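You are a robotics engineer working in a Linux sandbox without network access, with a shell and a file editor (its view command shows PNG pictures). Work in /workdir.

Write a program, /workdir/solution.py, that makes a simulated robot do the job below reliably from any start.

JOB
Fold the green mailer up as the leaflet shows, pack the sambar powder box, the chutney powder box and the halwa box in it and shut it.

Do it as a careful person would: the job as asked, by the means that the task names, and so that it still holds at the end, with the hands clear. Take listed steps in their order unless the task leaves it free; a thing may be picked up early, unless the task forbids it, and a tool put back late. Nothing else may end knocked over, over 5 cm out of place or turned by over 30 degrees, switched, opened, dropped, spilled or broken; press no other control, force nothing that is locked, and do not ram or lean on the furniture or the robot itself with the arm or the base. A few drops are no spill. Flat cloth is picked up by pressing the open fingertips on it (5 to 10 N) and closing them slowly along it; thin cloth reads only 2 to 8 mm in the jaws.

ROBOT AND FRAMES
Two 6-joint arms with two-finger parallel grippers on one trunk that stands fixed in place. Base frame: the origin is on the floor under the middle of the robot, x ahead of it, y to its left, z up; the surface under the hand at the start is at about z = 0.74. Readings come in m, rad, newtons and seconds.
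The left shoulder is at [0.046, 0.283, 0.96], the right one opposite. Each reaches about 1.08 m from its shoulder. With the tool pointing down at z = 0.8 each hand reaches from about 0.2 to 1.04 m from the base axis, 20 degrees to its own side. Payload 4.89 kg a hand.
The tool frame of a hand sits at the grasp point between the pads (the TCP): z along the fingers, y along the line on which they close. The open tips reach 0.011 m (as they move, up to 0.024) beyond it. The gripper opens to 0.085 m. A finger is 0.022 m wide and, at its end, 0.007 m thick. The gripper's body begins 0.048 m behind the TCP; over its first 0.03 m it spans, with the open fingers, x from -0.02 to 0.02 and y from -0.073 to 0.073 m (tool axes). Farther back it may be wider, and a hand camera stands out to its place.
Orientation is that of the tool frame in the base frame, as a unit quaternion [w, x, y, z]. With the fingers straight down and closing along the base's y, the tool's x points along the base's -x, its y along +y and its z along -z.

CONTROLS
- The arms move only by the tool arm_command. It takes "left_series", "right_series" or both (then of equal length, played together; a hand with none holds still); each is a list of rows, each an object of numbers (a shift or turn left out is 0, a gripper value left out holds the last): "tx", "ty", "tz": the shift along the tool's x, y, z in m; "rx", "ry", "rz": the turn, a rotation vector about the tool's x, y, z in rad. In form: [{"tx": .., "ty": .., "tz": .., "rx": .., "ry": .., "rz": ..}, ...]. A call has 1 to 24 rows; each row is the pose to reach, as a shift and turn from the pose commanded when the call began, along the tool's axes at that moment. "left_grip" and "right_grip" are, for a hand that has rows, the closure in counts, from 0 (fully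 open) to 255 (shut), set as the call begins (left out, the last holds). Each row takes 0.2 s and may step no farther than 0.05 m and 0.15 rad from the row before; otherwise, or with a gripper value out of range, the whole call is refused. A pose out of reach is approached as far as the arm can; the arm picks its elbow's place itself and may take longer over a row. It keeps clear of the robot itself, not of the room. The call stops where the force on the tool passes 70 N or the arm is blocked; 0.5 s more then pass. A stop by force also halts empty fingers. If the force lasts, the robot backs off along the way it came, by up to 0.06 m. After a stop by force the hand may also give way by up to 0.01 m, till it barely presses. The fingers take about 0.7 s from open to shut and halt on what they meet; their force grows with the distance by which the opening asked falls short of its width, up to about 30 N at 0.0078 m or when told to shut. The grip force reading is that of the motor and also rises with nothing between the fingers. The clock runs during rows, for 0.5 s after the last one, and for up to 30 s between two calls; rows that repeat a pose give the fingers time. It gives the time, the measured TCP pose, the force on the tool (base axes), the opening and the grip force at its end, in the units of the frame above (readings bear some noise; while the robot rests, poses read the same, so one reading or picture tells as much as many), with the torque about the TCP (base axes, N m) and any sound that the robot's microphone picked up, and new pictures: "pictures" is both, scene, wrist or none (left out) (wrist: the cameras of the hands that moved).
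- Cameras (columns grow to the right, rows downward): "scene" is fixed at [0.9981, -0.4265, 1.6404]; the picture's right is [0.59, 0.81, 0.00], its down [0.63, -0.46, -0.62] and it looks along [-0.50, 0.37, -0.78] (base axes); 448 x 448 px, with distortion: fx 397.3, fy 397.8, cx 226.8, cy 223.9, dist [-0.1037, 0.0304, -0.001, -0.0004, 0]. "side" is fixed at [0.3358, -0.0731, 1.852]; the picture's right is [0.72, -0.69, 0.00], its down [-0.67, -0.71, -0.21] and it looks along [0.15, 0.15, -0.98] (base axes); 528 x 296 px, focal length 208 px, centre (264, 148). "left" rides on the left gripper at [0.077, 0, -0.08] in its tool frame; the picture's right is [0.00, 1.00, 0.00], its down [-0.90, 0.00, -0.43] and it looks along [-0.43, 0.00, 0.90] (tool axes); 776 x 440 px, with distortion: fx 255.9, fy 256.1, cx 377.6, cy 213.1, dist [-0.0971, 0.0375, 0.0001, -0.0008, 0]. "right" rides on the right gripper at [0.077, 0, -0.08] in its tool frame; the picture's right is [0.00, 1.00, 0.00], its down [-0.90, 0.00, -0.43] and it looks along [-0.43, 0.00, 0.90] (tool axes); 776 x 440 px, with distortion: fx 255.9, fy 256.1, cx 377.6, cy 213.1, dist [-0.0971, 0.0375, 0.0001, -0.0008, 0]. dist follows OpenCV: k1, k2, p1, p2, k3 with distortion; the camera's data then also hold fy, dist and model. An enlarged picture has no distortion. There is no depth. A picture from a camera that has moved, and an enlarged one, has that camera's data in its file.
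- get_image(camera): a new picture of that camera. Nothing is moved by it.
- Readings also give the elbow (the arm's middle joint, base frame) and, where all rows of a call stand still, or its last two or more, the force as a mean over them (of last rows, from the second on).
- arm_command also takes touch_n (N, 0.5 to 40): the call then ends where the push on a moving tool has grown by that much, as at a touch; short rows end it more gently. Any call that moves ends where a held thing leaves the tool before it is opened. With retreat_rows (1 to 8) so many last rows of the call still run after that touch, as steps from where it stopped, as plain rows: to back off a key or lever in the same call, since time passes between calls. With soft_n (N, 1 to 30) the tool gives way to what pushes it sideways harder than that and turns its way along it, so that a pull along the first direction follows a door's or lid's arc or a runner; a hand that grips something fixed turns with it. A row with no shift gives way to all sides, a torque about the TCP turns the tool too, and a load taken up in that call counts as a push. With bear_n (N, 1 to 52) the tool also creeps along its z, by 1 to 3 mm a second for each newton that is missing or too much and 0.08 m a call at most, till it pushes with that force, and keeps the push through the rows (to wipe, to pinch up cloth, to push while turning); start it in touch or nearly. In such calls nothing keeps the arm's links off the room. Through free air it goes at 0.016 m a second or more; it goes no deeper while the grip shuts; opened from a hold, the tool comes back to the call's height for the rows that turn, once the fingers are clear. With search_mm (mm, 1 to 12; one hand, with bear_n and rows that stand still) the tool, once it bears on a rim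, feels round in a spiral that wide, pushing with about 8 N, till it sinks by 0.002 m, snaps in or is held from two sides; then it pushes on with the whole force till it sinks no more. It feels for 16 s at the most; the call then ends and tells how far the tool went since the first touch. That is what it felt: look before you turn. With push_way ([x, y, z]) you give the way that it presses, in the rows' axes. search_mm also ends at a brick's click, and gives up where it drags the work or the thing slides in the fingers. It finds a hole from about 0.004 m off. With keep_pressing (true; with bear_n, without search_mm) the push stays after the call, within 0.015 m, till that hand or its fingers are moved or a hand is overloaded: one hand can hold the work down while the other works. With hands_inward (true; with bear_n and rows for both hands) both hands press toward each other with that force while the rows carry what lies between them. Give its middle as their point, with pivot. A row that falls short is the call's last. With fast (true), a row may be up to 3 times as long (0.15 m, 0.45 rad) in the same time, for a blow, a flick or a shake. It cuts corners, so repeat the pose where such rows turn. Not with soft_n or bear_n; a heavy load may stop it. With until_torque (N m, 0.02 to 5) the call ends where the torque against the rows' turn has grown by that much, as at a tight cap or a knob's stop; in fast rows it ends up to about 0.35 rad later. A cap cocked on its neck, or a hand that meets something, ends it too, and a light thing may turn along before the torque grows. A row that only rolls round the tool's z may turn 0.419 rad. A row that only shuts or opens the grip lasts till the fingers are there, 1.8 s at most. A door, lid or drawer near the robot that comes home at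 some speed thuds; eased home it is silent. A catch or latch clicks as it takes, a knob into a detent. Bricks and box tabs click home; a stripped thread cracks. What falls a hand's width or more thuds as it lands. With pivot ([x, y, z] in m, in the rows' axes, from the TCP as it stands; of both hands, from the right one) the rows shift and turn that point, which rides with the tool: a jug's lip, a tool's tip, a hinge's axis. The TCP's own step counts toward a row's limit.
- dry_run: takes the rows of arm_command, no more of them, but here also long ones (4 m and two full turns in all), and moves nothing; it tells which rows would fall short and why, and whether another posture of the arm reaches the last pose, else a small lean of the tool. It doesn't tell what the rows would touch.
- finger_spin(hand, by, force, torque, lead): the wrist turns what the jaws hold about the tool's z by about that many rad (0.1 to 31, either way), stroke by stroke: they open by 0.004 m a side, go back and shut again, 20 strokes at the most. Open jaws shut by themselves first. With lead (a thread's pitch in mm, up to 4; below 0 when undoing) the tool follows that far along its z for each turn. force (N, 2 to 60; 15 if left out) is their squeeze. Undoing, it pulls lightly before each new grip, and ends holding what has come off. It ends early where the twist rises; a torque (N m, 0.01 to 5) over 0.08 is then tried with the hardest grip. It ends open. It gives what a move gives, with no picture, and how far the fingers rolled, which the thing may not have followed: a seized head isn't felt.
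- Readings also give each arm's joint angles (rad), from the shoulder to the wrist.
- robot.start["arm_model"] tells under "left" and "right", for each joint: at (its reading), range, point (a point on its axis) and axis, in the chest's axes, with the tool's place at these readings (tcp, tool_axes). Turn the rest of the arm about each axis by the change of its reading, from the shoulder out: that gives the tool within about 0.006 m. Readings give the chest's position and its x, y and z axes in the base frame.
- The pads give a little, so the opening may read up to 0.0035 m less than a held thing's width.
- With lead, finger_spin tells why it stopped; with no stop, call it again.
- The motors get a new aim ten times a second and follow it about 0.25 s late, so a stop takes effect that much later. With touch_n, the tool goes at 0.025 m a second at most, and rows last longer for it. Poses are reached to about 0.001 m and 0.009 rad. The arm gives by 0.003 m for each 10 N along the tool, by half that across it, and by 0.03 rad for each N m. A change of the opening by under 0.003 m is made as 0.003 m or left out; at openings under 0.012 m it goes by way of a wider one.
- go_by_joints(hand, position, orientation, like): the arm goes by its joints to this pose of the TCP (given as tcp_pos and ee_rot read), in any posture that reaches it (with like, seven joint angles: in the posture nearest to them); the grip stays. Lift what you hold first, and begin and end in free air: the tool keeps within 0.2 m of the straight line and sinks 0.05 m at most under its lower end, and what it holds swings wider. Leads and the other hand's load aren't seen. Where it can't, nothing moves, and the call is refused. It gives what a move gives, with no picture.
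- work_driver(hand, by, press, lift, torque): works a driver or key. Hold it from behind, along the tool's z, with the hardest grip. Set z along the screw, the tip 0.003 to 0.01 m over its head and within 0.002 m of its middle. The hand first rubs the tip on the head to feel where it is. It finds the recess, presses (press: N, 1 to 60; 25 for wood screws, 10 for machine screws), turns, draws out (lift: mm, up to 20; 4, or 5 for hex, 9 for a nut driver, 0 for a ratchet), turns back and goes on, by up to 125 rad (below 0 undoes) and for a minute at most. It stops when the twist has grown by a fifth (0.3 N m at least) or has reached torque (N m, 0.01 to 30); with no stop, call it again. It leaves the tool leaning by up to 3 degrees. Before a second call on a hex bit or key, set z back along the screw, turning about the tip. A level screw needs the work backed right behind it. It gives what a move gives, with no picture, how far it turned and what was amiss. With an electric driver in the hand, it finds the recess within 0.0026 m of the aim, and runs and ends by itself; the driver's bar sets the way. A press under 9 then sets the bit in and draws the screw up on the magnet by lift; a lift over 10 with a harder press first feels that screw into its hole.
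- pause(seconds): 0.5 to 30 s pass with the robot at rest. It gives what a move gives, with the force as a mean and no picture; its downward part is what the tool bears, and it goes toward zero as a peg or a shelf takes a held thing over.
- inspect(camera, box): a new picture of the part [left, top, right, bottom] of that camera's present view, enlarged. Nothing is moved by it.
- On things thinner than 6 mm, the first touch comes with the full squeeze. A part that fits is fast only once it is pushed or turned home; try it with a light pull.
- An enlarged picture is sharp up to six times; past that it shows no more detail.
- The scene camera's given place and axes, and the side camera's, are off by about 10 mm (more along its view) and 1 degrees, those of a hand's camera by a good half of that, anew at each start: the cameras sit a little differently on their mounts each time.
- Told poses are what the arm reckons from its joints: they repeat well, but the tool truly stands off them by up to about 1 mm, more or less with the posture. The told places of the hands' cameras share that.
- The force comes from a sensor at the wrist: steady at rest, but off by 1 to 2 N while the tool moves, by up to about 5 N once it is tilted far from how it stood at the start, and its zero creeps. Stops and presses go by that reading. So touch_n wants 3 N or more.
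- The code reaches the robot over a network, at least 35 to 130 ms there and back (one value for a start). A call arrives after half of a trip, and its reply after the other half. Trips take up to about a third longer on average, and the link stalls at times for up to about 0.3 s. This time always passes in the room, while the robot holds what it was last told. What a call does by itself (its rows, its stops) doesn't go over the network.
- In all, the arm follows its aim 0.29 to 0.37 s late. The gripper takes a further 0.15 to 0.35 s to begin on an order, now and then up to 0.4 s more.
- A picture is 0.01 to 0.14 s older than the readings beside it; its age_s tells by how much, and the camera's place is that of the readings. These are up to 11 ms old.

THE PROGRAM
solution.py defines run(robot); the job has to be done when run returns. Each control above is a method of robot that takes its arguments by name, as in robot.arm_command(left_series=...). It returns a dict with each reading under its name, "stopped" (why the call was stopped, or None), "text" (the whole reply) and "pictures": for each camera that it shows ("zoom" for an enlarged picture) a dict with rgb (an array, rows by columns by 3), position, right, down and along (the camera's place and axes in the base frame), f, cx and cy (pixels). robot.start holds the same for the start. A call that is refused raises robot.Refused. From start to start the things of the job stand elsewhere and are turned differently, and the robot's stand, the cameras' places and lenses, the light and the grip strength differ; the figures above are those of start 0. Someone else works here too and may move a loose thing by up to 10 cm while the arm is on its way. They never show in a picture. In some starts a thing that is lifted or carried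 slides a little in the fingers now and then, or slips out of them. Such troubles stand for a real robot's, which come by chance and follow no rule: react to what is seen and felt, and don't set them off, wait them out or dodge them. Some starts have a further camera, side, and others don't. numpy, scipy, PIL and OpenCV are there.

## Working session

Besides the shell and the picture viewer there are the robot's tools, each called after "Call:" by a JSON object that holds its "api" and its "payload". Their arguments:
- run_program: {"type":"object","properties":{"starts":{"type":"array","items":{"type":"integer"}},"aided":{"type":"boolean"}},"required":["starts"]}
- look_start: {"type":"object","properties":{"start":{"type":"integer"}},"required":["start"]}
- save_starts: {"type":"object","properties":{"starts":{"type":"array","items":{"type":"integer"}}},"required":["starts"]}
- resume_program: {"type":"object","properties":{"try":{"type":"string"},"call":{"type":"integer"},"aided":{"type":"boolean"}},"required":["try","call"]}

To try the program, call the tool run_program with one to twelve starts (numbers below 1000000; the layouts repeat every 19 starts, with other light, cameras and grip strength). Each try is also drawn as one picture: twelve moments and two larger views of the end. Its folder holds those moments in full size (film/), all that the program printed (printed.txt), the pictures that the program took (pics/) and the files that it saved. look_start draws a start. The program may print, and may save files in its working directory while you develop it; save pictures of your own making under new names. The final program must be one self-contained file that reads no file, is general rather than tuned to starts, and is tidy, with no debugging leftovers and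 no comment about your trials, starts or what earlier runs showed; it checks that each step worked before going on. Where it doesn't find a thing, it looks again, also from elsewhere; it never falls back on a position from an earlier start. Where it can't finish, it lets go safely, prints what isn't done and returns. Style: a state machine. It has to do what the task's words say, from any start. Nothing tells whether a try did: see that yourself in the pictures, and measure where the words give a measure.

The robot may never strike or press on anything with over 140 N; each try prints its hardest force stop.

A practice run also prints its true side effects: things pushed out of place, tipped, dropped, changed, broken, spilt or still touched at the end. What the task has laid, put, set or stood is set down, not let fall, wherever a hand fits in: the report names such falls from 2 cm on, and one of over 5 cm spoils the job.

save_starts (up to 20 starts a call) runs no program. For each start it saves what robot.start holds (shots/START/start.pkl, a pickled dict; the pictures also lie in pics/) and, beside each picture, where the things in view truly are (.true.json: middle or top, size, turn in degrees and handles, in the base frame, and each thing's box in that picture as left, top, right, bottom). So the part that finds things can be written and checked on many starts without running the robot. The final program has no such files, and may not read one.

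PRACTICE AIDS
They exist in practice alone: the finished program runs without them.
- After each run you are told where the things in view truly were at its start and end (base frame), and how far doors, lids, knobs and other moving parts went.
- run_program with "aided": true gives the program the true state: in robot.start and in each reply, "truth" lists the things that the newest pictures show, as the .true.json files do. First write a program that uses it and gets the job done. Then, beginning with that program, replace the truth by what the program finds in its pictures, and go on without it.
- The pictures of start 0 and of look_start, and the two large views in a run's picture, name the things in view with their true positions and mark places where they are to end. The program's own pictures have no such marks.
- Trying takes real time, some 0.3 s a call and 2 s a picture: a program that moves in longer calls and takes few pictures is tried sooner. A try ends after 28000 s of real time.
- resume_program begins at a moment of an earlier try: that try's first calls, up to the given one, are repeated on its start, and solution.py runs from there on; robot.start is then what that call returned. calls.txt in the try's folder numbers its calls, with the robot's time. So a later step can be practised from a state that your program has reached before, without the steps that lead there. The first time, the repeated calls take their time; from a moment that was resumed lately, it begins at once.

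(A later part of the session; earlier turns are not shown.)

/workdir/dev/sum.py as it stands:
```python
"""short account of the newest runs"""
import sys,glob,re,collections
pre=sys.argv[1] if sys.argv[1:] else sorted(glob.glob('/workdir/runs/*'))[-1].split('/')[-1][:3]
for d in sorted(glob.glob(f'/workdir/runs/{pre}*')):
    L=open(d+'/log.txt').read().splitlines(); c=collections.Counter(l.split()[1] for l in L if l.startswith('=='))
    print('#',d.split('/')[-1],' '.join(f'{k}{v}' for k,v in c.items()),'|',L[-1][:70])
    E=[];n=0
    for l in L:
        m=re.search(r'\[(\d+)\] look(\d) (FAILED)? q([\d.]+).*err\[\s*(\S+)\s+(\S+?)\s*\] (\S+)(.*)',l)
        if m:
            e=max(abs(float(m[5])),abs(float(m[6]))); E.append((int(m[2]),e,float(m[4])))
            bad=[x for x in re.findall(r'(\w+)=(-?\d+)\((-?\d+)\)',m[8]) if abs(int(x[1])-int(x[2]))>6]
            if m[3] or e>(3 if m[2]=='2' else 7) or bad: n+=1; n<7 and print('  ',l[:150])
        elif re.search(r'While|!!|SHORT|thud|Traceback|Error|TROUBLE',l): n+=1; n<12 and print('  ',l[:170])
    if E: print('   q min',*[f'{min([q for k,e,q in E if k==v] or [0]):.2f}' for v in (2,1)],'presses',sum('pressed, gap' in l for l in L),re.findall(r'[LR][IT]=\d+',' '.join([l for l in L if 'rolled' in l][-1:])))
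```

Call:
{"api": "run_program", "payload": {"starts": [101,103,107,96,100], "aided": true}}

```text
start 101: the program ran to its end; ended at 783 s after 430 calls; force stops 0; side effects: none; picture: runs/059_start101/film.png
truly, at the start (base frame, m): green mailer middle [0.487, 0.069, 0.741], turned -173.0 degrees; sambar powder box middle [0.415, 0.256, 0.75], turned 151.0 degrees; green mailer inside top [0.488, 0.065, 0.743], turned -173.0 degrees; chutney powder box middle [0.417, 0.399, 0.75], turned -63.0 degrees; halwa box middle [0.337, -0.437, 0.75], turned 161.0 degrees; green mailer tuck flap middle [0.518, -0.199, 0.741], turned to -0.0 degrees (shut 90.0, open 0.0); green mailer lid middle [0.508, -0.112, 0.741], turned to -0.0 degrees (shut 90.0, open 0.0); green mailer left front ear middle [0.608, 0.174, 0.741], turned to -0.0 degrees (shut 90.0, open 0.0); green mailer left lid wing middle [0.628, -0.1, 0.741], turned to 0.0 degrees (shut 90.0, open 0.0); green mailer back wall middle [0.498, -0.023, 0.741], turned to -0.0 degrees (shut 90.0, open 0.0); green mailer right lid wing middle [0.388, -0.127, 0.741], turned to 0.0 degrees (shut 90.0, open 0.0); green mailer left back ear middle [0.629, -0.006, 0.741], turned to 0.0 degrees (shut 90.0, open 0.0); green mailer front wall middle [0.477, 0.16, 0.741], turned to 0.0 degrees (shut 90.0, open 0.0); leaflet middle [0.83, -0.116, 0.873], turned -91.0 degrees; green mailer right back ear middle [0.366, -0.036, 0.741], turned to 0.0 degrees (shut 90.0, open 0.0); green mailer left outer wall middle [0.626, 0.085, 0.741], turned to -0.0 degrees (shut 90.0, open 0.0)
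truly, at the end (base frame, m): green mailer middle [0.464, 0.0, 0.741], turned -90.0 degrees; sambar powder box middle [0.468, 0.058, 0.753], turned 176.0 degrees; green mailer inside top [0.468, 0.0, 0.743], turned -90.0 degrees; halwa box middle [0.464, 0.0, 0.753], turned 179.0 degrees; green mailer right wall top middle [0.463, -0.105, 0.804], turned to 93.0 degrees (shut 90.0, open 0.0); green mailer left wall top middle [0.465, 0.105, 0.804], turned to 94.1 degrees (shut 90.0, open 0.0); green mailer right front ear middle [0.43, -0.105, 0.772], turned to 89.5 degrees (shut 90.0, open 0.0); green mailer left front ear middle [0.431, 0.105, 0.772], turned to 89.5 degrees (shut 90.0, open 0.0); green mailer right lid wing middle [0.464, -0.096, 0.779], turned to 93.4 degrees (shut 90.0, open 0.0); green mailer left lid wing middle [0.465, 0.095, 0.779], turned to 95.1 degrees (shut 90.0, open 0.0); green mailer right outer wall middle [0.463, -0.109, 0.773], turned to 89.6 degrees (shut 90.0, open 0.0); green mailer left outer wall middle [0.465, 0.109, 0.773], turned to 89.6 degrees (shut 90.0, open 0.0); green mailer right inner wall middle [0.463, -0.101, 0.773], turned to 86.4 degrees (shut 90.0, open 0.0); green mailer left inner wall middle [0.465, 0.101, 0.773], turned to 85.3 degrees (shut 90.0, open 0.0); green mailer lid middle [0.465, 0.0, 0.802], turned to 91.4 degrees (shut 90.0, open 0.0); green mailer right back ear middle [0.496, -0.105, 0.771], turned to 89.5 degrees (shut 90.0, open 0.0)
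truly, parts that move: green mailer tuck flap turns from 90 (shut) to 0 (open) degrees: -0 at the start, -0 to 110.4 on the way, 88.2 at the end; green mailer lid turns from 90 (shut) to 0 (open) degrees: -0 at the start, -0 to 91.4 on the way, 91.4 at the end; green mailer left front ear turns from 90 (shut) to 0 (open) degrees: -0 at the start, -24.5 to 151.9 on the way, 89.5 at the end; green mailer left lid wing turns from 90 (shut) to 0 (open) degrees: 0 at the start, -1.1 to 161.5 on the way, 95.1 at the end; green mailer back wall turns from 90 (shut) to 0 (open) degrees: -0 at the start, -0.1 to 147.3 on the way, 90.9 at the end; green mailer right lid wing turns from 90 (shut) to 0 (open) degrees: 0 at the start, 0 to 159.9 on the way, 93.4 at the end; green mailer left back ear turns from 90 (shut) to 0 (open) degrees: 0 at the start, -26.6 to 151.1 on the way, 89.5 at the end; green mailer front wall turns from 90 (shut) to 0 (open) degrees: 0 at the start, 0 to 145.3 on the way, 89.4 at the end

start 103: the program ran to its end; ended at 923 s after 459 calls; force stops 0; side effects: none; picture: runs/059_start103/film.png
truly, at the start (base frame, m): green mailer middle [0.615, 0.05, 0.741], turned -132.0 degrees; sambar powder box middle [0.493, 0.304, 0.75], turned -60.0 degrees; green mailer inside top [0.618, 0.047, 0.743], turned -132.0 degrees; chutney powder box middle [0.643, 0.317, 0.75], turned -70.0 degrees; halwa box middle [0.654, -0.411, 0.75], turned 40.0 degrees; green mailer right back ear middle [0.595, -0.109, 0.741], turned to 0.0 degrees (shut 90.0, open 0.0); green mailer right wall top middle [0.499, -0.08, 0.741], turned to 0.0 degrees (shut 90.0, open 0.0); green mailer right inner wall middle [0.476, -0.106, 0.741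], turned to 0.0 degrees (shut 90.0, open 0.0); green mailer right outer wall middle [0.522, -0.054, 0.741], turned to -0.0 degrees (shut 90.0, open 0.0); green mailer right lid wing middle [0.672, -0.162, 0.741], turned to 0.0 degrees (shut 90.0, open 0.0); green mailer right front ear middle [0.46, 0.012, 0.741], turned to -0.0 degrees (shut 90.0, open 0.0); green mailer back wall middle [0.684, -0.011, 0.741], turned to -0.0 degrees (shut 90.0, open 0.0); green mailer lid middle [0.751, -0.072, 0.741], turned to -0.0 degrees (shut 90.0, open 0.0); green mailer left front ear middle [0.635, 0.209, 0.741], turned to -0.0 degrees (shut 90.0, open 0.0); green mailer front wall middle [0.547, 0.111, 0.741], turned to 0.0 degrees (shut 90.0, open 0.0); green mailer tuck flap middle [0.816, -0.129, 0.741], turned to -0.0 degrees (shut 90.0, open 0.0)
truly, at the end (base frame, m): green mailer middle [0.672, -0.002, 0.741], turned -89.0 degrees; sambar powder box middle [0.672, 0.071, 0.753], turned 1.0 degrees; green mailer inside top [0.676, -0.002, 0.743], turned -89.0 degrees; chutney powder box middle [0.673, -0.074, 0.753], turned 4.0 degrees; halwa box middle [0.661, -0.002, 0.753], turned 1.0 degrees; green mailer tuck flap middle [0.619, -0.003, 0.874], turned to 65.0 degrees (shut 90.0, open 0.0); green mailer lid middle [0.688, -0.002, 0.845], turned to 46.2 degrees (shut 90.0, open 0.0); green mailer front wall middle [0.611, -0.003, 0.773], turned to 89.5 degrees (shut 90.0, open 0.0); green mailer left lid wing middle [0.671, 0.093, 0.828], turned to 94.5 degrees (shut 90.0, open 0.0); green mailer right lid wing middle [0.673, -0.097, 0.828], turned to 95.3 degrees (shut 90.0, open 0.0); green mailer left wall top middle [0.671, 0.103, 0.804], turned to 92.9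 degrees (shut 90.0, open 0.0); green mailer right wall top middle [0.673, -0.107, 0.804], turned to 92.3 degrees (shut 90.0, open 0.0); green mailer right front ear middle [0.639, -0.108, 0.772], turned to 89.5 degrees (shut 90.0, open 0.0); green mailer left inner wall middle [0.671, 0.099, 0.773], turned to 86.5 degrees (shut 90.0, open 0.0); green mailer right inner wall middle [0.673, -0.103, 0.773], turned to 87.0 degrees (shut 90.0, open 0.0); green mailer left outer wall middle [0.671, 0.106, 0.773], turned to 89.6 degrees (shut 90.0, open 0.0)
truly, parts that move: green mailer right back ear turns from 90 (shut) to 0 (open) degrees: 0 at the start, -12.3 to 148.7 on the way, 89.5 at the end; green mailer right wall top turns from 90 (shut) to 0 (open) degrees: 0 at the start, -0.1 to 94.5 on the way, 92.3 at the end; green mailer right inner wall turns from 90 (shut) to 0 (open) degrees: 0 at the start, 0 to 110.3 on the way, 87 at the end; green mailer right outer wall turns from 90 (shut) to 0 (open) degrees: -0 at the start, -0 to 90.3 on the way, 89.6 at the end; green mailer right lid wing turns from 90 (shut) to 0 (open) degrees: 0 at the start, 0 to 162.3 on the way, 95.3 at the end; green mailer right front ear turns from 90 (shut) to 0 (open) degrees: -0 at the start, -22.6 to 149.6 on the way, 89.5 at the end; green mailer back wall turns from 90 (shut) to 0 (open) degrees: -0 at the start, -0.1 to 148.4 on the way, 90.5 at the end; green mailer lid turns from 90 (shut) to 0 (open) degrees: -0 at the start, -0 to 79.5 on the way, 46.2 at the end

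start 107: the program ran to its end; ended at 740 s after 375 calls; force stops 0; side effects: none; picture: runs/059_start107/film.png
truly, at the start (base frame, m): green mailer middle [0.638, 0.081, 0.741], turned 64.0 degrees; sambar powder box middle [0.443, 0.381, 0.75], turned -127.0 degrees; green mailer inside top [0.635, 0.082, 0.743], turned 64.0 degrees; chutney powder box middle [0.589, 0.394, 0.75], turned -47.0 degrees; halwa box middle [0.593, -0.393, 0.75], turned -55.0 degrees; green mailer left front ear middle [0.663, -0.078, 0.741], turned to -0.0 degrees (shut 90.0, open 0.0); green mailer left inner wall middle [0.547, -0.108, 0.741], turned to 0.0 degrees (shut 90.0, open 0.0); green mailer left wall top middle [0.562, -0.077, 0.741], turned to 0.0 degrees (shut 90.0, open 0.0); green mailer right inner wall middle [0.729, 0.269, 0.741], turned to 0.0 degrees (shut 90.0, open 0.0); green mailer left outer wall middle [0.577, -0.045, 0.741], turned to -0.0 degrees (shut 90.0, open 0.0); green mailer right back ear middle [0.614, 0.239, 0.741], turned to 0.0 degrees (shut 90.0, open 0.0); green mailer right lid wing middle [0.525, 0.269, 0.741], turned to 0.0 degrees (shut 90.0, open 0.0); green mailer right wall top middle [0.714, 0.238, 0.741], turned to 0.0 degrees (shut 90.0, open 0.0); green mailer right outer wall middle [0.699, 0.207, 0.741], turned to -0.0 degrees (shut 90.0, open 0.0); green mailer front wall middle [0.721, 0.041, 0.741], turned to 0.0 degrees (shut 90.0, open 0.0); green mailer left back ear middle [0.499, 0.001, 0.741], turned to 0.0 degrees (shut 90.0, open 0.0)
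truly, at the end (base frame, m): green mailer middle [0.46, 0.003, 0.741], turned -90.0 degrees; sambar powder box middle [0.465, 0.061, 0.753], turned 177.0 degrees; green mailer inside top [0.464, 0.003, 0.743], turned -90.0 degrees; chutney powder box middle [0.465, -0.054, 0.753], turned 2.0 degrees; halwa box middle [0.458, 0.003, 0.753], turned -3.0 degrees; green mailer left wall top middle [0.461, 0.108, 0.804], turned to 93.7 degrees (shut 90.0, open 0.0); green mailer right wall top middle [0.459, -0.102, 0.804], turned to 92.8 degrees (shut 90.0, open 0.0); green mailer left front ear middle [0.427, 0.108, 0.772], turned to 89.5 degrees (shut 90.0, open 0.0); green mailer left lid wing middle [0.462, 0.098, 0.779], turned to 94.9 degrees (shut 90.0, open 0.0); green mailer right front ear middle [0.425, -0.102, 0.772], turned to 89.5 degrees (shut 90.0, open 0.0); green mailer right lid wing middle [0.46, -0.092, 0.779], turned to 94.7 degrees (shut 90.0, open 0.0); green mailer left outer wall middle [0.461, 0.111, 0.773], turned to 89.6 degrees (shut 90.0, open 0.0); green mailer right outer wall middle [0.459, -0.106, 0.773], turned to 89.6 degrees (shut 90.0, open 0.0); green mailer left inner wall middle [0.461, 0.104, 0.773], turned to 85.7 degrees (shut 90.0, open 0.0); green mailer lid middle [0.461, 0.003, 0.802], turned to 91.5 degrees (shut 90.0, open 0.0); green mailer right inner wall middle [0.459, -0.099, 0.773], turned to 86.5 degrees (shut 90.0, open 0.0)
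truly, parts that move: green mailer left front ear turns from 90 (shut) to 0 (open) degrees: -0 at the start, -25.5 to 149.7 on the way, 89.5 at the end; green mailer left inner wall turns from 90 (shut) to 0 (open) degrees: 0 at the start, 0 to 98.5 on the way, 85.7 at the end; green mailer left wall top turns from 90 (shut) to 0 (open) degrees: 0 at the start, -0.1 to 99.4 on the way, 93.7 at the end; green mailer right inner wall turns from 90 (shut) to 0 (open) degrees: 0 at the start, 0 to 109.7 on the way, 86.5 at the end; green mailer left outer wall turns from 90 (shut) to 0 (open) degrees: -0 at the start, -0.1 to 90.2 on the way, 89.6 at the end; green mailer right back ear turns from 90 (shut) to 0 (open) degrees: 0 at the start, -11.6 to 149.8 on the way, 89.5 at the end; green mailer right lid wing turns from 90 (shut) to 0 (open) degrees: 0 at the start, 0 to 161.2 on the way, 94.7 at the end; green mailer right wall top turns from 90 (shut) to 0 (open) degrees: 0 at the start, -0.2 to 94.6 on the way, 92.8 at the end

start 96: the program ran to its end; ended at 734 s after 398 calls; force stops 0; side effects: none; picture: runs/059_start96/film.png
truly, at the start (base frame, m): green mailer middle [0.42, -0.126, 0.741], turned -93.0 degrees; sambar powder box middle [0.406, 0.243, 0.75], turned -102.0 degrees; green mailer inside top [0.424, -0.126, 0.743], turned -93.0 degrees; chutney powder box middle [0.568, 0.171, 0.75], turned -31.0 degrees; halwa box middle [0.538, -0.467, 0.75], turned -25.0 degrees; green mailer right lid wing middle [0.597, -0.256, 0.741], turned to 0.0 degrees (shut 90.0, open 0.0); green mailer right back ear middle [0.504, -0.262, 0.741], turned to 0.0 degrees (shut 90.0, open 0.0); green mailer left inner wall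 middle [0.431, 0.083, 0.741], turned to 0.0 degrees (shut 90.0, open 0.0); green mailer lid middle [0.602, -0.135, 0.741], turned to -0.0 degrees (shut 90.0, open 0.0); green mailer right inner wall middle [0.409, -0.334, 0.741], turned to 0.0 degrees (shut 90.0, open 0.0); green mailer right wall top middle [0.411, -0.3, 0.741], turned to 0.0 degrees (shut 90.0, open 0.0); green mailer tuck flap middle [0.689, -0.14, 0.741], turned to -0.0 degrees (shut 90.0, open 0.0); green mailer right outer wall middle [0.413, -0.265, 0.741], turned to 0.0 degrees (shut 90.0, open 0.0); leaflet middle [0.877, -0.206, 0.873], turned -105.0 degrees; green mailer left wall top middle [0.429, 0.049, 0.741], turned to 0.0 degrees (shut 90.0, open 0.0); green mailer back wall middle [0.512, -0.13, 0.741], turned to -0.0 degrees (shut 90.0, open 0.0)
truly, at the end (base frame, m): green mailer middle [0.458, -0.001, 0.741], turned -90.0 degrees; sambar powder box middle [0.459, 0.059, 0.753], turned -2.0 degrees; green mailer inside top [0.462, -0.001, 0.743], turned -90.0 degrees; chutney powder box middle [0.459, -0.059, 0.753], turned 1.0 degrees; halwa box middle [0.462, -0.001, 0.753], turned -1.0 degrees; green mailer left wall top middle [0.459, 0.105, 0.804], turned to 93.1 degrees (shut 90.0, open 0.0); green mailer right wall top middle [0.457, -0.106, 0.804], turned to 92.9 degrees (shut 90.0, open 0.0); green mailer left front ear middle [0.425, 0.105, 0.772], turned to 89.5 degrees (shut 90.0, open 0.0); green mailer right front ear middle [0.423, -0.105, 0.772], turned to 89.5 degrees (shut 90.0, open 0.0); green mailer left lid wing middle [0.46, 0.094, 0.779], turned to 95.4 degrees (shut 90.0, open 0.0); green mailer right lid wing middle [0.458, -0.096, 0.779], turned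 to 93.8 degrees (shut 90.0, open 0.0); green mailer left outer wall middle [0.459, 0.108, 0.773], turned to 89.6 degrees (shut 90.0, open 0.0); green mailer right outer wall middle [0.457, -0.109, 0.773], turned to 89.6 degrees (shut 90.0, open 0.0); green mailer left inner wall middle [0.459, 0.101, 0.773], turned to 86.2 degrees (shut 90.0, open 0.0); green mailer right inner wall middle [0.457, -0.102, 0.773], turned to 86.5 degrees (shut 90.0, open 0.0); green mailer lid middle [0.459, -0.001, 0.802], turned to 91.3 degrees (shut 90.0, open 0.0)
truly, parts that move: green mailer right lid wing turns from 90 (shut) to 0 (open) degrees: 0 at the start, 0 to 159.5 on the way, 93.8 at the end; green mailer right back ear turns from 90 (shut) to 0 (open) degrees: 0 at the start, -12.1 to 150.1 on the way, 89.5 at the end; green mailer left inner wall turns from 90 (shut) to 0 (open) degrees: 0 at the start, 0 to 109.4 on the way, 86.2 at the end; green mailer lid turns from 90 (shut) to 0 (open) degrees: -0 at the start, -0 to 91.3 on the way, 91.3 at the end; green mailer right inner wall turns from 90 (shut) to 0 (open) degrees: 0 at the start, 0 to 110.4 on the way, 86.5 at the end; green mailer right wall top turns from 90 (shut) to 0 (open) degrees: 0 at the start, -0.2 to 94.6 on the way, 92.9 at the end; green mailer tuck flap turns from 90 (shut) to 0 (open) degrees: -0 at the start, -0 to 110.7 on the way, 88.2 at the end; green mailer right outer wall turns from 90 (shut) to 0 (open) degrees: 0 at the start, 0 to 90.3 on the way, 89.6 at the end

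start 100: the program ran to its end; ended at 756 s after 393 calls; force stops 0; side effects: none; picture: runs/059_start100/film.png
truly, at the start (base frame, m): green mailer middle [0.387, 0.007, 0.741], turned -92.0 degrees; sambar powder box middle [0.532, 0.44, 0.75], turned 75.0 degrees; green mailer inside top [0.391, 0.007, 0.743], turned -92.0 degrees; chutney powder box middle [0.54, 0.324, 0.75], turned 85.0 degrees; halwa box middle [0.378, -0.364, 0.75], turned -172.0 degrees; green mailer right lid wing middle [0.565, -0.121, 0.741], turned to 0.0 degrees (shut 90.0, open 0.0); green mailer right back ear middle [0.472, -0.128, 0.741], turned to 0.0 degrees (shut 90.0, open 0.0); green mailer right wall top middle [0.38, -0.168, 0.741], turned to 0.0 degrees (shut 90.0, open 0.0); green mailer right inner wall middle [0.379, -0.202, 0.741], turned to 0.0 degrees (shut 90.0, open 0.0); green mailer right outer wall middle [0.381, -0.133, 0.741], turned to -0.0 degrees (shut 90.0, open 0.0); green mailer lid middle [0.569, 0.0, 0.741], turned to -0.0 degrees (shut 90.0, open 0.0); green mailer back wall middle [0.479, 0.003, 0.741], turned to -0.0 degrees (shut 90.0, open 0.0); green mailer tuck flap middle [0.656, -0.004, 0.741], turned to -0.0 degrees (shut 90.0, open 0.0); green mailer right front ear middle [0.291, -0.121, 0.741], turned to -0.0 degrees (shut 90.0, open 0.0); green mailer left lid wing middle [0.575, 0.12, 0.741], turned to 0.0 degrees (shut 90.0, open 0.0); green mailer left back ear middle [0.483, 0.135, 0.741], turned to 0.0 degrees (shut 90.0, open 0.0)
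truly, at the end (base frame, m): green mailer middle [0.464, 0.0, 0.741], turned -91.0 degrees; sambar powder box middle [0.472, 0.058, 0.753], turned 176.0 degrees; green mailer inside top [0.468, -0.001, 0.743], turned -91.0 degrees; chutney powder box middle [0.464, -0.057, 0.753], turned 180.0 degrees; halwa box middle [0.468, 0.0, 0.753], turned 178.0 degrees; green mailer right wall top middle [0.462, -0.106, 0.804], turned to 93.4 degrees (shut 90.0, open 0.0); green mailer left wall top middle [0.466, 0.105, 0.804], turned to 93.6 degrees (shut 90.0, open 0.0); green mailer right front ear middle [0.428, -0.105, 0.772], turned to 89.5 degrees (shut 90.0, open 0.0); green mailer right lid wing middle [0.462, -0.096, 0.779], turned to 94.0 degrees (shut 90.0, open 0.0); green mailer left front ear middle [0.432, 0.105, 0.772], turned to 89.5 degrees (shut 90.0, open 0.0); green mailer left lid wing middle [0.466, 0.094, 0.779], turned to 95.5 degrees (shut 90.0, open 0.0); green mailer right outer wall middle [0.462, -0.109, 0.773], turned to 89.6 degrees (shut 90.0, open 0.0); green mailer right inner wall middle [0.462, -0.102, 0.773], turned to 86.0 degrees (shut 90.0, open 0.0); green mailer left outer wall middle [0.466, 0.108, 0.773], turned to 89.6 degrees (shut 90.0, open 0.0); green mailer lid middle [0.464, 0.0, 0.803], turned to 90.9 degrees (shut 90.0, open 0.0); green mailer left inner wall middle [0.466, 0.101, 0.773], turned to 85.8 degrees (shut 90.0, open 0.0)
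truly, parts that move: green mailer right lid wing turns from 90 (shut) to 0 (open) degrees: 0 at the start, 0 to 160.1 on the way, 94 at the end; green mailer right back ear turns from 90 (shut) to 0 (open) degrees: 0 at the start, -12.1 to 149.7 on the way, 89.5 at the end; green mailer right wall top turns from 90 (shut) to 0 (open) degrees: 0 at the start, -0.1 to 94.7 on the way, 93.4 at the end; green mailer right inner wall turns from 90 (shut) to 0 (open) degrees: 0 at the start, 0 to 103.1 on the way, 86 at the end; green mailer right outer wall turns from 90 (shut) to 0 (open) degrees: -0 at the start, -0 to 90.3 on the way, 89.6 at the end; green mailer lid turns from 90 (shut) to 0 (open) degrees: -0 at the start, -1.1 to 90.9 on the way, 90.9 at the end; green mailer back wall turns from 90 (shut) to 0 (open) degrees: -0 at the start, -0.1 to 148.2 on the way, 91 at the end; green mailer tuck flap turns from 90 (shut) to 0 (open) degrees: -0 at the start, -0 to 110 on the way, 88.7 at the end
```

```bash
cd /workdir; python dev/sum.py; for d in runs/059*; do echo $d; grep -E "levels|stroke" $d/log.txt | cut -c1-110; done
```

```text
# 059_start100 survey1 clear3 align3 front2 back4 ears3 sides3 pack5 wings3 shut4 | The mailer is folded, packed and shut.
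   [182] look2  q0.80 0.469 -0.001 -91 err[-0.   0.7] 0.1 front=76(86) LFE=87 RFE=88 tuck=25 back=77? lid=3 LBE=88 RBE=88
   q min 0.66 0.70 presses 2 ['LI=86', 'LT=94', 'RI=86', 'RT=94']
# 059_start101 survey1 clear2 align4 front2 back4 ears3 sides3 pack7 wings3 shut4 | The mailer is folded, packed and shut.
   [151] look2  q0.85 0.470 -0.000 -90 err[0.  0.2] 0.1 front=78(85) LFE=-10 RFE=90 tuck=25 back=79? lid=9 LBE=-12(-11) RBE=87
   [171] look2  q0.86 0.470 -0.000 -90 err[-0.2 -0. ] 0.0 front=78(86) LFE=90 RFE=90 tuck=24 back=78? lid=9 LBE=90 RBE=87
   While packing the boxes: the sambar box is no longer held
   q min 0.64 0.78 presses 2 ['LI=85', 'LT=94', 'RI=86', 'RT=93']
# 059_start103 survey1 clear3 align2 front2 back4 ears3 sides3 pack5 wings3 shut10 | Not done: shutting the lid
   [96] look2  q0.81 0.534 0.011 -91 err[-0.4  0.7] 0.0 front=94(85) LFE=-9 RFE=-10
   [163] look2  q0.90 0.466 0.000 -91 err[-0.5  0.9] 0.0 front=78(85) LFE=-8 RFE=89 tuck=25 back=78? lid=5 LBE=-13 RBE=88
   [183] look2  q0.89 0.466 -0.000 -91 err[-0.2  0.7] 0.0 front=78(85) LFE=90 RFE=89 tuck=25 back=78? lid=5 LBE=90 RBE=88
   q min 0.52 0.89 presses 2 ['LI=86', 'LT=94', 'RI=86', 'RT=93']
# 059_start107 survey1 clear1 align6 front2 back4 ears3 sides3 pack5 wings3 shut4 | The mailer is folded, packed and shut.
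   [144] look2  q0.87 0.469 0.003 -91 err[0.4 0.6] -0.1 front=78(85) LFE=-10 RFE=88 tuck=25 back=78? lid=7 LBE=-14(-12) RBE=87
   [164] look2  q0.86 0.469 0.002 -91 err[ 0.3 -0. ] -0.1 front=77(86) LFE=87 RFE=88 tuck=25 back=77? lid=7 LBE=89 RBE=87
   q min 0.66 0.79 presses 3 ['LI=85', 'LT=94', 'RI=86', 'RT=93']
# 059_start96 survey1 clear3 align3 front2 back4 ears3 sides3 pack5 wings3 shut4 | The mailer is folded, packed and shut.
   [150] look1  q0.83 0.469 -0.001 -90 err[-0.2  0.8] -0.2 front=90 LFE=-4(-11) RFE=-5(-11) tuck=39(24) back=82 lid=7 LBE=-14 RBE=-13?
   [164] look2  q0.83 0.470 -0.000 -90 err[ 0.5 -0.1] 0.1 front=79(86) LFE=-11 RFE=89 tuck=24 back=78? lid=6 LBE=-14(-12) RBE=88
   [184] look2  q0.85 0.469 -0.001 -90 err[-0.2  0.3] 0.1 front=78(86) LFE=88 RFE=88 tuck=24 back=77? lid=6 LBE=88 RBE=88
   q min 0.67 0.74 presses 4 ['LI=86', 'LT=94', 'RI=86', 'RT=93']
runs/059_start100
[56] levels 2.0 2.4 | L[-1.4 -3.8 13.3] R[-0.8 -2.   8.4] | d[0.2 0. ] 0.2 t0 | 
[57] stroke  | L[-2.   3.   9.7] R[-3.  -2.9  5.6] | d[ 3.7 35.5] 1.4 t0 | 
[63] levels 2.0 2.2 | L[-0.7 -2.8  9.4] R[-1.2 -1.9  7.9] | d[0.1 0.1] 0.1 t0 | 
[64] stroke  | L[-0.7  1.5  5.7] R[-1.6 -1.8  5.3] | d[ 1.6 10.8] 0.8 t0 | 
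runs/059_start101
[34] levels 2.2 2.4 | L[ 1.8 -1.3  8.9] R[ 2.1 -0.7 10.8] | d[-0.6 -0. ] -0.0 t0 | 
[37] stroke  | L[-3.9 -0.1  6.6] R[3.8 0.8 9.2] | d[54.5 17.1] 44.9 t0 | 
[43] levels 2.6 2.5 | L[ 0.5 -1.7  6.6] R[ 0.7 -0.7  8.3] | d[ 0.4 -0.4] 0.0 t0 | 
[46] stroke  | L[ 2.3 -2.4  8.6] R[ 0.6 -0.8  1.1] | d[54.6  0. ] 33.0 t0 | 
[52] levels 2.4 2.6 | L[-0.6 -2.5 11.4] R[ 1.  -2.5 11.8] | d[ 0.3 -0.4] -0.0 t0 | 
[53] stroke  | L[-2.5  3.3  5.5] R[ 0.5 -2.8  7.1] | d[3.5 8.1] 4.8 t0 | 
runs/059_start103
[63] levels 2.5 2.5 | L[ 0.2 -0.9 10.2] R[ 1.7 -0.5 11.5] | d[-1. -0.] -0.0 t0 | 
[66] stroke  | L[-4.2  3.6  7.1] R[ 2.1 -2.4  7. ] | d[ 82.9 -35.4] 41.5 t0 | 
runs/059_start107
[13] levels 2.5 2.6 | L[-0.5  2.7 10.3] R[-0.9  0.5  6.4] | d[0.5 0.2] 0.0 t0 | 
[16] stroke  | L[-0.1  3.2 10.5] R[-1.2  0.6 -2.3] | d[-128.6  -13.2] -44.6 t0 | 
[22] levels 2.7 2.5 | L[-1.7  1.   8.6] R[-1.5 -0.3  7.1] | d[0.8 0.1] 0.1 t0 | 
[24] stroke  | L[-2.   0.8  7. ] R[ 1.8 -1.3  4.3] | d[-31.3  -0.1] -28.0 t0 | 
[30] levels 2.7 2.4 | L[-3.1  0.2 10.9] R[-0.8 -1.4  6.7] | d[0.3 0.1] 0.1 t0 | 
[32] stroke  | L[-2.7  0.6  7.3] R[ 3.3 -1.3  4.6] | d[-29.5   9.3] -43.0 t0 | 
[38] levels 2.7 2.3 | L[-2.6 -0.9 11.7] R[-0.1 -2.9  9.5] | d[ 0.3 -0.2] 0.0 t0 | 
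[40] stroke  | L[ 0.8  0.1 -0.1] R[2.1 1.1 4.8] | d[-62.7 -17.1] -35.0 t0 | 
[46] levels 2.6 2.4 | L[-0.1 -1.6  9. ] R[ 0.9 -2.2 10.2] | d[-0.4 -0.2] -0.1 t0 | 
[47] stroke  | L[ 1.5 -3.   6.3] R[2.  2.8 5.8] | d[ 0.3 17.9] -2.2 t0 | 
runs/059_start96
[56] levels 2.4 2.3 | L[-1.3 -2.8 11.2] R[ 0.3 -2.3 12.8] | d[-0.1 -0.4] 0.1 t0 | 
[59] stroke  | L[0.2 0.2 0.2] R[-0.8 -3.7  8.1] | d[-86.1  56.1] 3.6 t0 | 
[65] levels 2.4 2.5 | L[-1.  -2.6 12.7] R[-0.2 -2.4 11.7] | d[ 0.6 -0.1] 0.0 t0 | 
[66] stroke  | L[ 2.1 -4.4 11.4] R[ 2.8 -0.5  8.4] | d[-28.1   3. ] -0.2 t0 | 
```

```bash
cd /workdir && awk '/== pack/{f=1} f' runs/059_start103/log.txt | cut -c1-230; grep -n "surveyed" runs/059_start103/log.txt | cut -c1-100; ls runs/059_start103/film | head -20
```

```text
== pack at call 246, 476 s
    sambar [-403.3   27.5   10. ] 1 t0 chutney [-405.7  178.5   10. ] 1 t0 halwa [409.1 196.2  10. ] 41 t0
[249] sambar seen [-5.3 -1.7] 3.0 contrast 0.70 | L[-2.  -0.2  0.4] R[-0.9 -0.4  0.4] | d[-0.6  0.8] -0.2 t0 | lid=4 tuck=24
[253] sambar seen [-0.4 -1.6] 0.0 contrast 0.64 | L[-1.7 -0.5  1.1] R[-1.  -0.4  0.6] | d[-0.5  0.8] -0.2 t0 | lid=4 tuck=24
[254] gripped 52.1 lean 15.0 | L[-1.2  0.1  2.6] R[-0.9 -0.   0.5] | d[-0.5  0.8] -0.2 t0 | lid=4 tuck=24
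[257] sambar seen [1.  0.4] 0.5 contrast 0.65 | L[-2.   0.2  0.4] R[-0.6 -0.7  0.4] | d[-0.6  0.9] -0.1 t0 | back=89 front=90 lid=4 tuck=24
[260] down [-37.3   4.1  13.4] | L[-0.9 -1.   1.5] R[-0.4  0.1  0.7] | d[-0.1  1.2] -0.1 t0 | back=89 front=90 lid=4
[267] look2  q0.92 0.465 0.001 -91 err[-0.7  0.9] 0.1 tuck=26 lid=3
== pack at call 267, 503 s
[271] tray [('sambar', array([-38.1,   6.8]), 0)] set() | L[-1.1 -0.  -0.8] R[-0.8 -0.4  0.6] | d[-0.7  0.9] 0.1 t0 | lid=4 tuck=24
    sambar [-37.5   6.7  13. ] -0 t0 chutney [-406.3  178.    10. ] 1 t0 halwa [408.6 195.8  10. ] 41 t0
[274] chutney seen [ 0.6 -2. ] 0.0 contrast 0.80 | L[-1.7 -0.1  0.9] R[-1.1 -0.3  0.3] | d[-0.7  1. ] -0.1 t0 | front=90 lid=4 tuck=24
[278] chutney seen [-0.  -1.4] 0.0 contrast 0.57 | L[-1.6 -0.5  0.5] R[-0.5 -0.2  0.6] | d[-0.7  1. ] -0.1 t0 | front=90 lid=4 tuck=24
[279] gripped 50.2 lean 15.0 | L[-1.1 -0.7  0.7] R[-1.1 -0.4  0.7] | d[-0.7  1. ] -0.1 t0 | front=90 lid=4 tuck=24
[282] chutney seen [1.4 0.4] -0.5 contrast 0.64 | L[-2.1 -0.5 -0.5] R[-0.7 -0.7  0.4] | d[-0.7  1. ] 0.1 t0 | back=89 front=90 lid=4 tuck=24
[285] down [38.4  3.5 12.7] | L[-1.3  0.7  1.9] R[-1.1 -0.   0.3] | d[-0.7  1. ] 0.0 t0 | back=89 front=90 lid=4
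[292] look2  q0.92 0.465 0.001 -91 err[-0.4  0.8] 0.1 tuck=26 lid=3
== pack at call 292, 539 s
[296] tray [('chutney', array([38.5,  6.8]), 0), ('sambar', array([-37.7,   7.2]), 0)] set() | L[-1.8  0.2  0.7] R[-0.7 -0.   0.3] | d[-0.4  0.8] 0.1 t0 | lid=4 tuck=24
    sambar [-37.3   6.7  13. ] -0 t0 chutney [38.8  6.9 13. ] -0 t0 halwa [408.8 195.9  10. ] 41 t0
[303] look2  q0.92 0.465 0.001 -91 err[-0.4  0.7] 0.1 tuck=26 lid=3
== pack at call 303, 562 s
[307] tray [('chutney', array([54.3,  8.7]), 4), ('sambar', array([-56.7,   9.3]), -4)] set() | L[-1.8  0.4 -0.6] R[-0.5 -0.   0.8] | d[-0.4  0.7] 0.1 t0 | lid=4 tuck=24
    sambar [-57.1   9.3  13. ] -5 t0 chutney [54.9  9.  13. ] 4 t0 halwa [409.  195.7  10. ] 41 t0
[310] halwa seen [0.3 0.3] 0.5 contrast 0.88 | L[-1.5 -0.1 -0.1] R[-0.7 -0.2  0.8] | d[-0.3  0.9] 0.1 t0 | back=89 front=90 lid=4 tuck=24
[314] halwa seen [-0.3  0.3] -0.5 contrast 0.66 | L[-1.6 -0.5  0.1] R[-0.8 -0.3  1.1] | d[-0.4  0.9] 0.2 t0 | front=90 lid=4 tuck=24
[315] gripped 50.2 lean 15.0 | L[-1.7 -0.4  0.3] R[-1.   0.4  3.6] | d[-0.4  0.9] 0.2 t0 | front=90 lid=4 tuck=24
[318] halwa seen [-0.4 -1.6] 0.0 contrast 0.77 | L[-1.8 -0.1  0.1] R[-0.6 -0.3 -0.9] | d[-0.3  1. ] -0.1 t0 | back=89 front=90 lid=4 tuck=24
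[321] down [-0.3  3.4 24.7] | L[-1.9  0.1 -0.2] R[-0.8 -0.  -0.4] | d[-0.3  0.7] -0.0 t0 | back=89 front=90 lid=4
[328] look2  q0.92 0.465 0.001 -91 err[-0.4  0.8] 0.1 tuck=26 lid=3
== pack at call 328, 598 s
[332] tray [('halwa', array([-1.,  3.]), 0), ('sambar', array([-58.2,   9.5]), -6), ('chutney', array([55.3,  9.1]), 4)] set() | L[-1.9  0.1 -0.4] R[-0.8 -0.2  0.2] | d[-0.4  0.8] 0.1 t0 | lid=4 tuck=24
    sambar [-58.2   9.3  13. ] -5 t0 chutney [55.9  9.1 13. ] 5 t0 halwa [-1.1  3.2 13. ] -0 t0
== wings at call 332, 608 s
[335] pinched 2.6 | L[-0.7  0.4  0.8] R[-1.   0.1  0.5] | d[-0.3 -0.3] -0.0 t0 | back=89 front=90 lid=4
[338] look1  q0.91 0.463 0.002 -91 err[0.4 1.1] -0.0 tuck=26? lid=3
[341] wing over | L[-1.9  1.2  0.8] R[ 0.4 -1.9  1.3] | d[-1.   0.8] 0.7 t0 | front=90 RW=162
[348] look2  q0.91 0.464 0.001 -91 err[-0.6  0.7] 0.2 tuck=25 lid=2 RW=97
== wings at call 348, 640 s
[351] pinched 2.6 | L[-2.3  0.3 -0.2] R[ 0.  -0.7  0.3] | d[-0.4  0.6] -0.0 t0 | back=89 front=90 lid=2 RW=96
[354] look1  q0.92 0.464 -0.000 -91 err[-1.3  0.2] 0.1 tuck=26? lid=2 RW=95
[357] wing over | L[-1.2 -0.1 -0.8] R[0.2 0.3 0.8] | d[0.4 1.5] -0.4 t0 | front=90 LW=161
[364] look2  q0.91 0.463 0.001 -91 err[-0.2  0.8] 0.1 tuck=25 lid=2 RW=97 LW=95
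== wings at call 364, 674 s
== shut at call 364, 674 s
[365] on the tuck | L[-1.  -1.1  5.7] R[-0.6 -0.   0.6] | d[-0.3  1.5] 0.1 t0 | back=89 front=90 LW=95 RW=96 tuck=29
[367] tuck over | L[-1.5 -0.8  3.4] R[-1.   0.2  0.7] | d[-0.3  1.5] 0.1 t0 | back=89 front=90 LW=95 lid=4 RW=96 tuck=110
[372] look2  q0.90 0.464 0.001 -91 err[-0.1  1.1] 0.2 tuck=65 lid=2 RW=96 LW=95
== shut at call 372, 695 s
[374] astride | L[ 0.9  2.8 -1.2] R[-0.3  0.3  0.9] | d[-0.   1.2] 0.3 t0 | back=89 LW=95 lid=3 RW=96 tuck=64
[375] held in | L[-4.1 -2.4  4.7] R[-0.5 -0.2  1.2] | d[-0.3  2.1] 0.2 t0 | back=91 front=90 LW=95 lid=54 RW=96 tuck=112
[376] lowered | L[-2.3 -4.8  8.1] R[-0.5  0.5  1. ] | d[ -0.2 -10.2] 0.3 t0 | front=91 LW=95 lid=76 RW=96 tuck=104
[383] look2  q0.52 0.457 0.001 -91 err[0.9 0.6] -0.0 tuck=66? lid=43? RW=96 LW=95
== shut at call 383, 719 s
[385] astride | L[-1.   0.2 -0.1] R[-0.7  0.5  0.7] | d[1.1 0.7] -0.1 t0 | back=90 front=89 LW=95 lid=42 RW=96 tuck=66
[386] held in | L[-2.5 -0.8  1.6] R[-0.4 -0.   0.8] | d[ 1.3 22.4] -0.1 t0 | back=91 front=89 LW=95 lid=63 RW=96 tuck=77
[387] lowered | L[-1.1 -2.7  1.8] R[-0.7  0.1  1. ] | d[ 1.6 20.4] -0.3 t0 | front=89 LW=95 lid=80 RW=96 tuck=65
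[393] look2  q0.72 0.481 -0.000 -91 err[0.4 1.7] -0.1 tuck=64? lid=47? RW=95 LW=95
== shut at call 393, 747 s
[395] astride | L[-1.7 -0.   0. ] R[-0.7  0.1  1. ] | d[0.6 1.6] -0.1 t0 | back=91 front=89 LW=95 lid=45 RW=96 tuck=65
[396] held in | L[-1.8 -1.6  1.4] R[-0.3  0.2  0.6] | d[ 0.6 23.8] 0.5 t0 | back=91 front=89 LW=95 lid=64 RW=95 tuck=75
[397] lowered | L[-2.2 -4.4  6.4] R[-0.3 -0.1  0.8] | d[ 0.9 22.4] 0.4 t0 | front=89 LW=95 lid=77 RW=95 tuck=65
[403] look2  q0.75 0.513 -0.001 -90 err[0.7 1.5] -0.0 tuck=64 lid=47? RW=95 LW=95
== shut at call 403, 774 s
[405] astride | L[-1.3  1.4  0.1] R[-0.6  0.5  0.7] | d[0.7 1.4] 0.0 t0 | back=91 front=89 LW=95 lid=46 RW=95 tuck=65
[406] held in | L[-1.7 -2.9  1.9] R[-0.9  0.3  0.7] | d[ 0.6 22.3] 0.1 t0 | back=91 front=89 LW=95 lid=64 RW=95 tuck=76
[407] lowered | L[-1.9 -0.2 11.6] R[-0.5  0.4  0.7] | d[ 0.6 19.5] 0.0 t1 | front=89 LW=95 lid=77 RW=95 tuck=65
[413] look2  q0.67 0.532 -0.001 -90 err[0.4 1.5] 0.1 tuck=64? lid=48? RW=94 LW=95
== shut at call 413, 802 s
[415] astride | L[-1.9  0.4  1. ] R[-0.6  0.7  0.9] | d[0.7 1.4] -0.1 t0 | back=91 front=90 LW=95 lid=46 RW=95 tuck=65
[416] held in | L[-3.1 -0.9  2. ] R[-0.6  0.8  1. ] | d[ 0.5 22.6] -0.4 t0 | back=91 front=90 LW=95 lid=63 RW=95 tuck=76
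[417] lowered | L[-1.2  0.5 11.5] R[-0.5  0.5  0.9] | d[ 0.5 20.1] -0.5 t1 | front=90 LW=95 lid=77 RW=95 tuck=65
[423] look2  q0.71 0.550 -0.001 -90 err[0.7 1.5] -0.2 tuck=64? lid=48? RW=94(95) LW=96
== shut at call 423, 827 s
[425] astride | L[-1.7  0.5  0.5] R[-0.4  0.8  0.9] | d[0.8 1.5] -0.1 t0 | back=91 front=90 LW=95 lid=46 RW=95 tuck=65
[426] held in | L[-2.5 -0.7  1.6] R[0.1 0.4 1. ] | d[ 1.  22.5] 0.1 t0 | back=91 front=90 LW=95 lid=63 RW=95 tuck=75
[427] lowered | L[-3.  -3.7  6.7] R[-0.1  0.7  1.1] | d[ 0.8 20.9] 0.0 t0 | front=90 LW=95 lid=77 RW=95 tuck=65
[433] look2  q0.74 0.579 -0.002 -90 err[0.5 1.6] -0.2 tuck=67(65) lid=48? RW=93(95) LW=96
== shut at call 433, 853 s
[435] astride | L[-1.8 -0.9  0.5] R[-0.4  0.9  0.5] | d[0.3 1.7] -0.0 t0 | back=91 front=90 LW=95 lid=46 RW=95 tuck=65
[436] held in | L[-2.  -2.2  2.3] R[-0.3  0.5  0.8] | d[ 0.2 23.9] 0.2 t0 | back=91 front=90 LW=95 lid=64 RW=95 tuck=75
[437] lowered | L[-3.1 -4.3  5.8] R[-0.6  0.4  0.5] | d[ 0.2 22.4] 0.1 t0 | front=90 LW=95 lid=77 RW=95 tuck=65
[443] look2  q0.80 0.610 -0.001 -89 err[0.2 1.9] -0.0 tuck=64 lid=48? RW=93(95) LW=96
== shut at call 443, 879 s
[445] astride | L[-1.7  0.5  1.3] R[0.3 0.6 0.5] | d[0.4 1.9] -0.1 t0 | back=91 front=90 LW=95 lid=46 RW=95 tuck=65
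[446] held in | L[-3.  -1.4  2. ] R[-0.1  1.1  1.2] | d[ 1.8 22.5] -0.5 t0 | back=91 front=90 LW=94 lid=64 RW=95 tuck=74
[447] lowered | L[-2.9 -3.7  5.7] R[-0.1  0.6  0.9] | d[ 1.6 21.4] -0.3 t0 | front=90 LW=94 lid=77 RW=95 tuck=65
[453] look2  q0.66 0.638 -0.002 -89 err[0.8 1.4] 0.1 tuck=65 lid=48? RW=92(95) LW=96
== shut at call 453, 901 s
[455] astride | L[-1.7  0.3  0.4] R[0.1 0.8 0.7] | d[0.7 1.7] 0.1 t0 | back=91 front=90 LW=94 lid=46 RW=95 tuck=65
[456] held in | L[-3.5 -2.   1.9] R[-0.3  0.7  0.7] | d[ 0.1 22.9] 0.0 t0 | back=90 front=90 LW=94 lid=64 RW=95 tuck=76
[457] lowered | L[-2.8 -0.1 10.4] R[0.2 0.7 0.7] | d[ 0.2 20.5] -0.1 t1 | front=90 LW=94 lid=77 RW=95 tuck=65
Not done: shutting the lid
2:[12] surveyed 0.97 near 0.385 far 0.835 turning 0.597 | L[-1.6 -1.3  0.2] R[-0.2 -0.6  0.1] | d[-1
00_0s.png
01_43s.png
02_73s.png
03_118s.png
04_154s.png
05_224s.png
06_292s.png
07_402s.png
08_497s.png
09_691s.png
10_808s.png
11_923s.png
```

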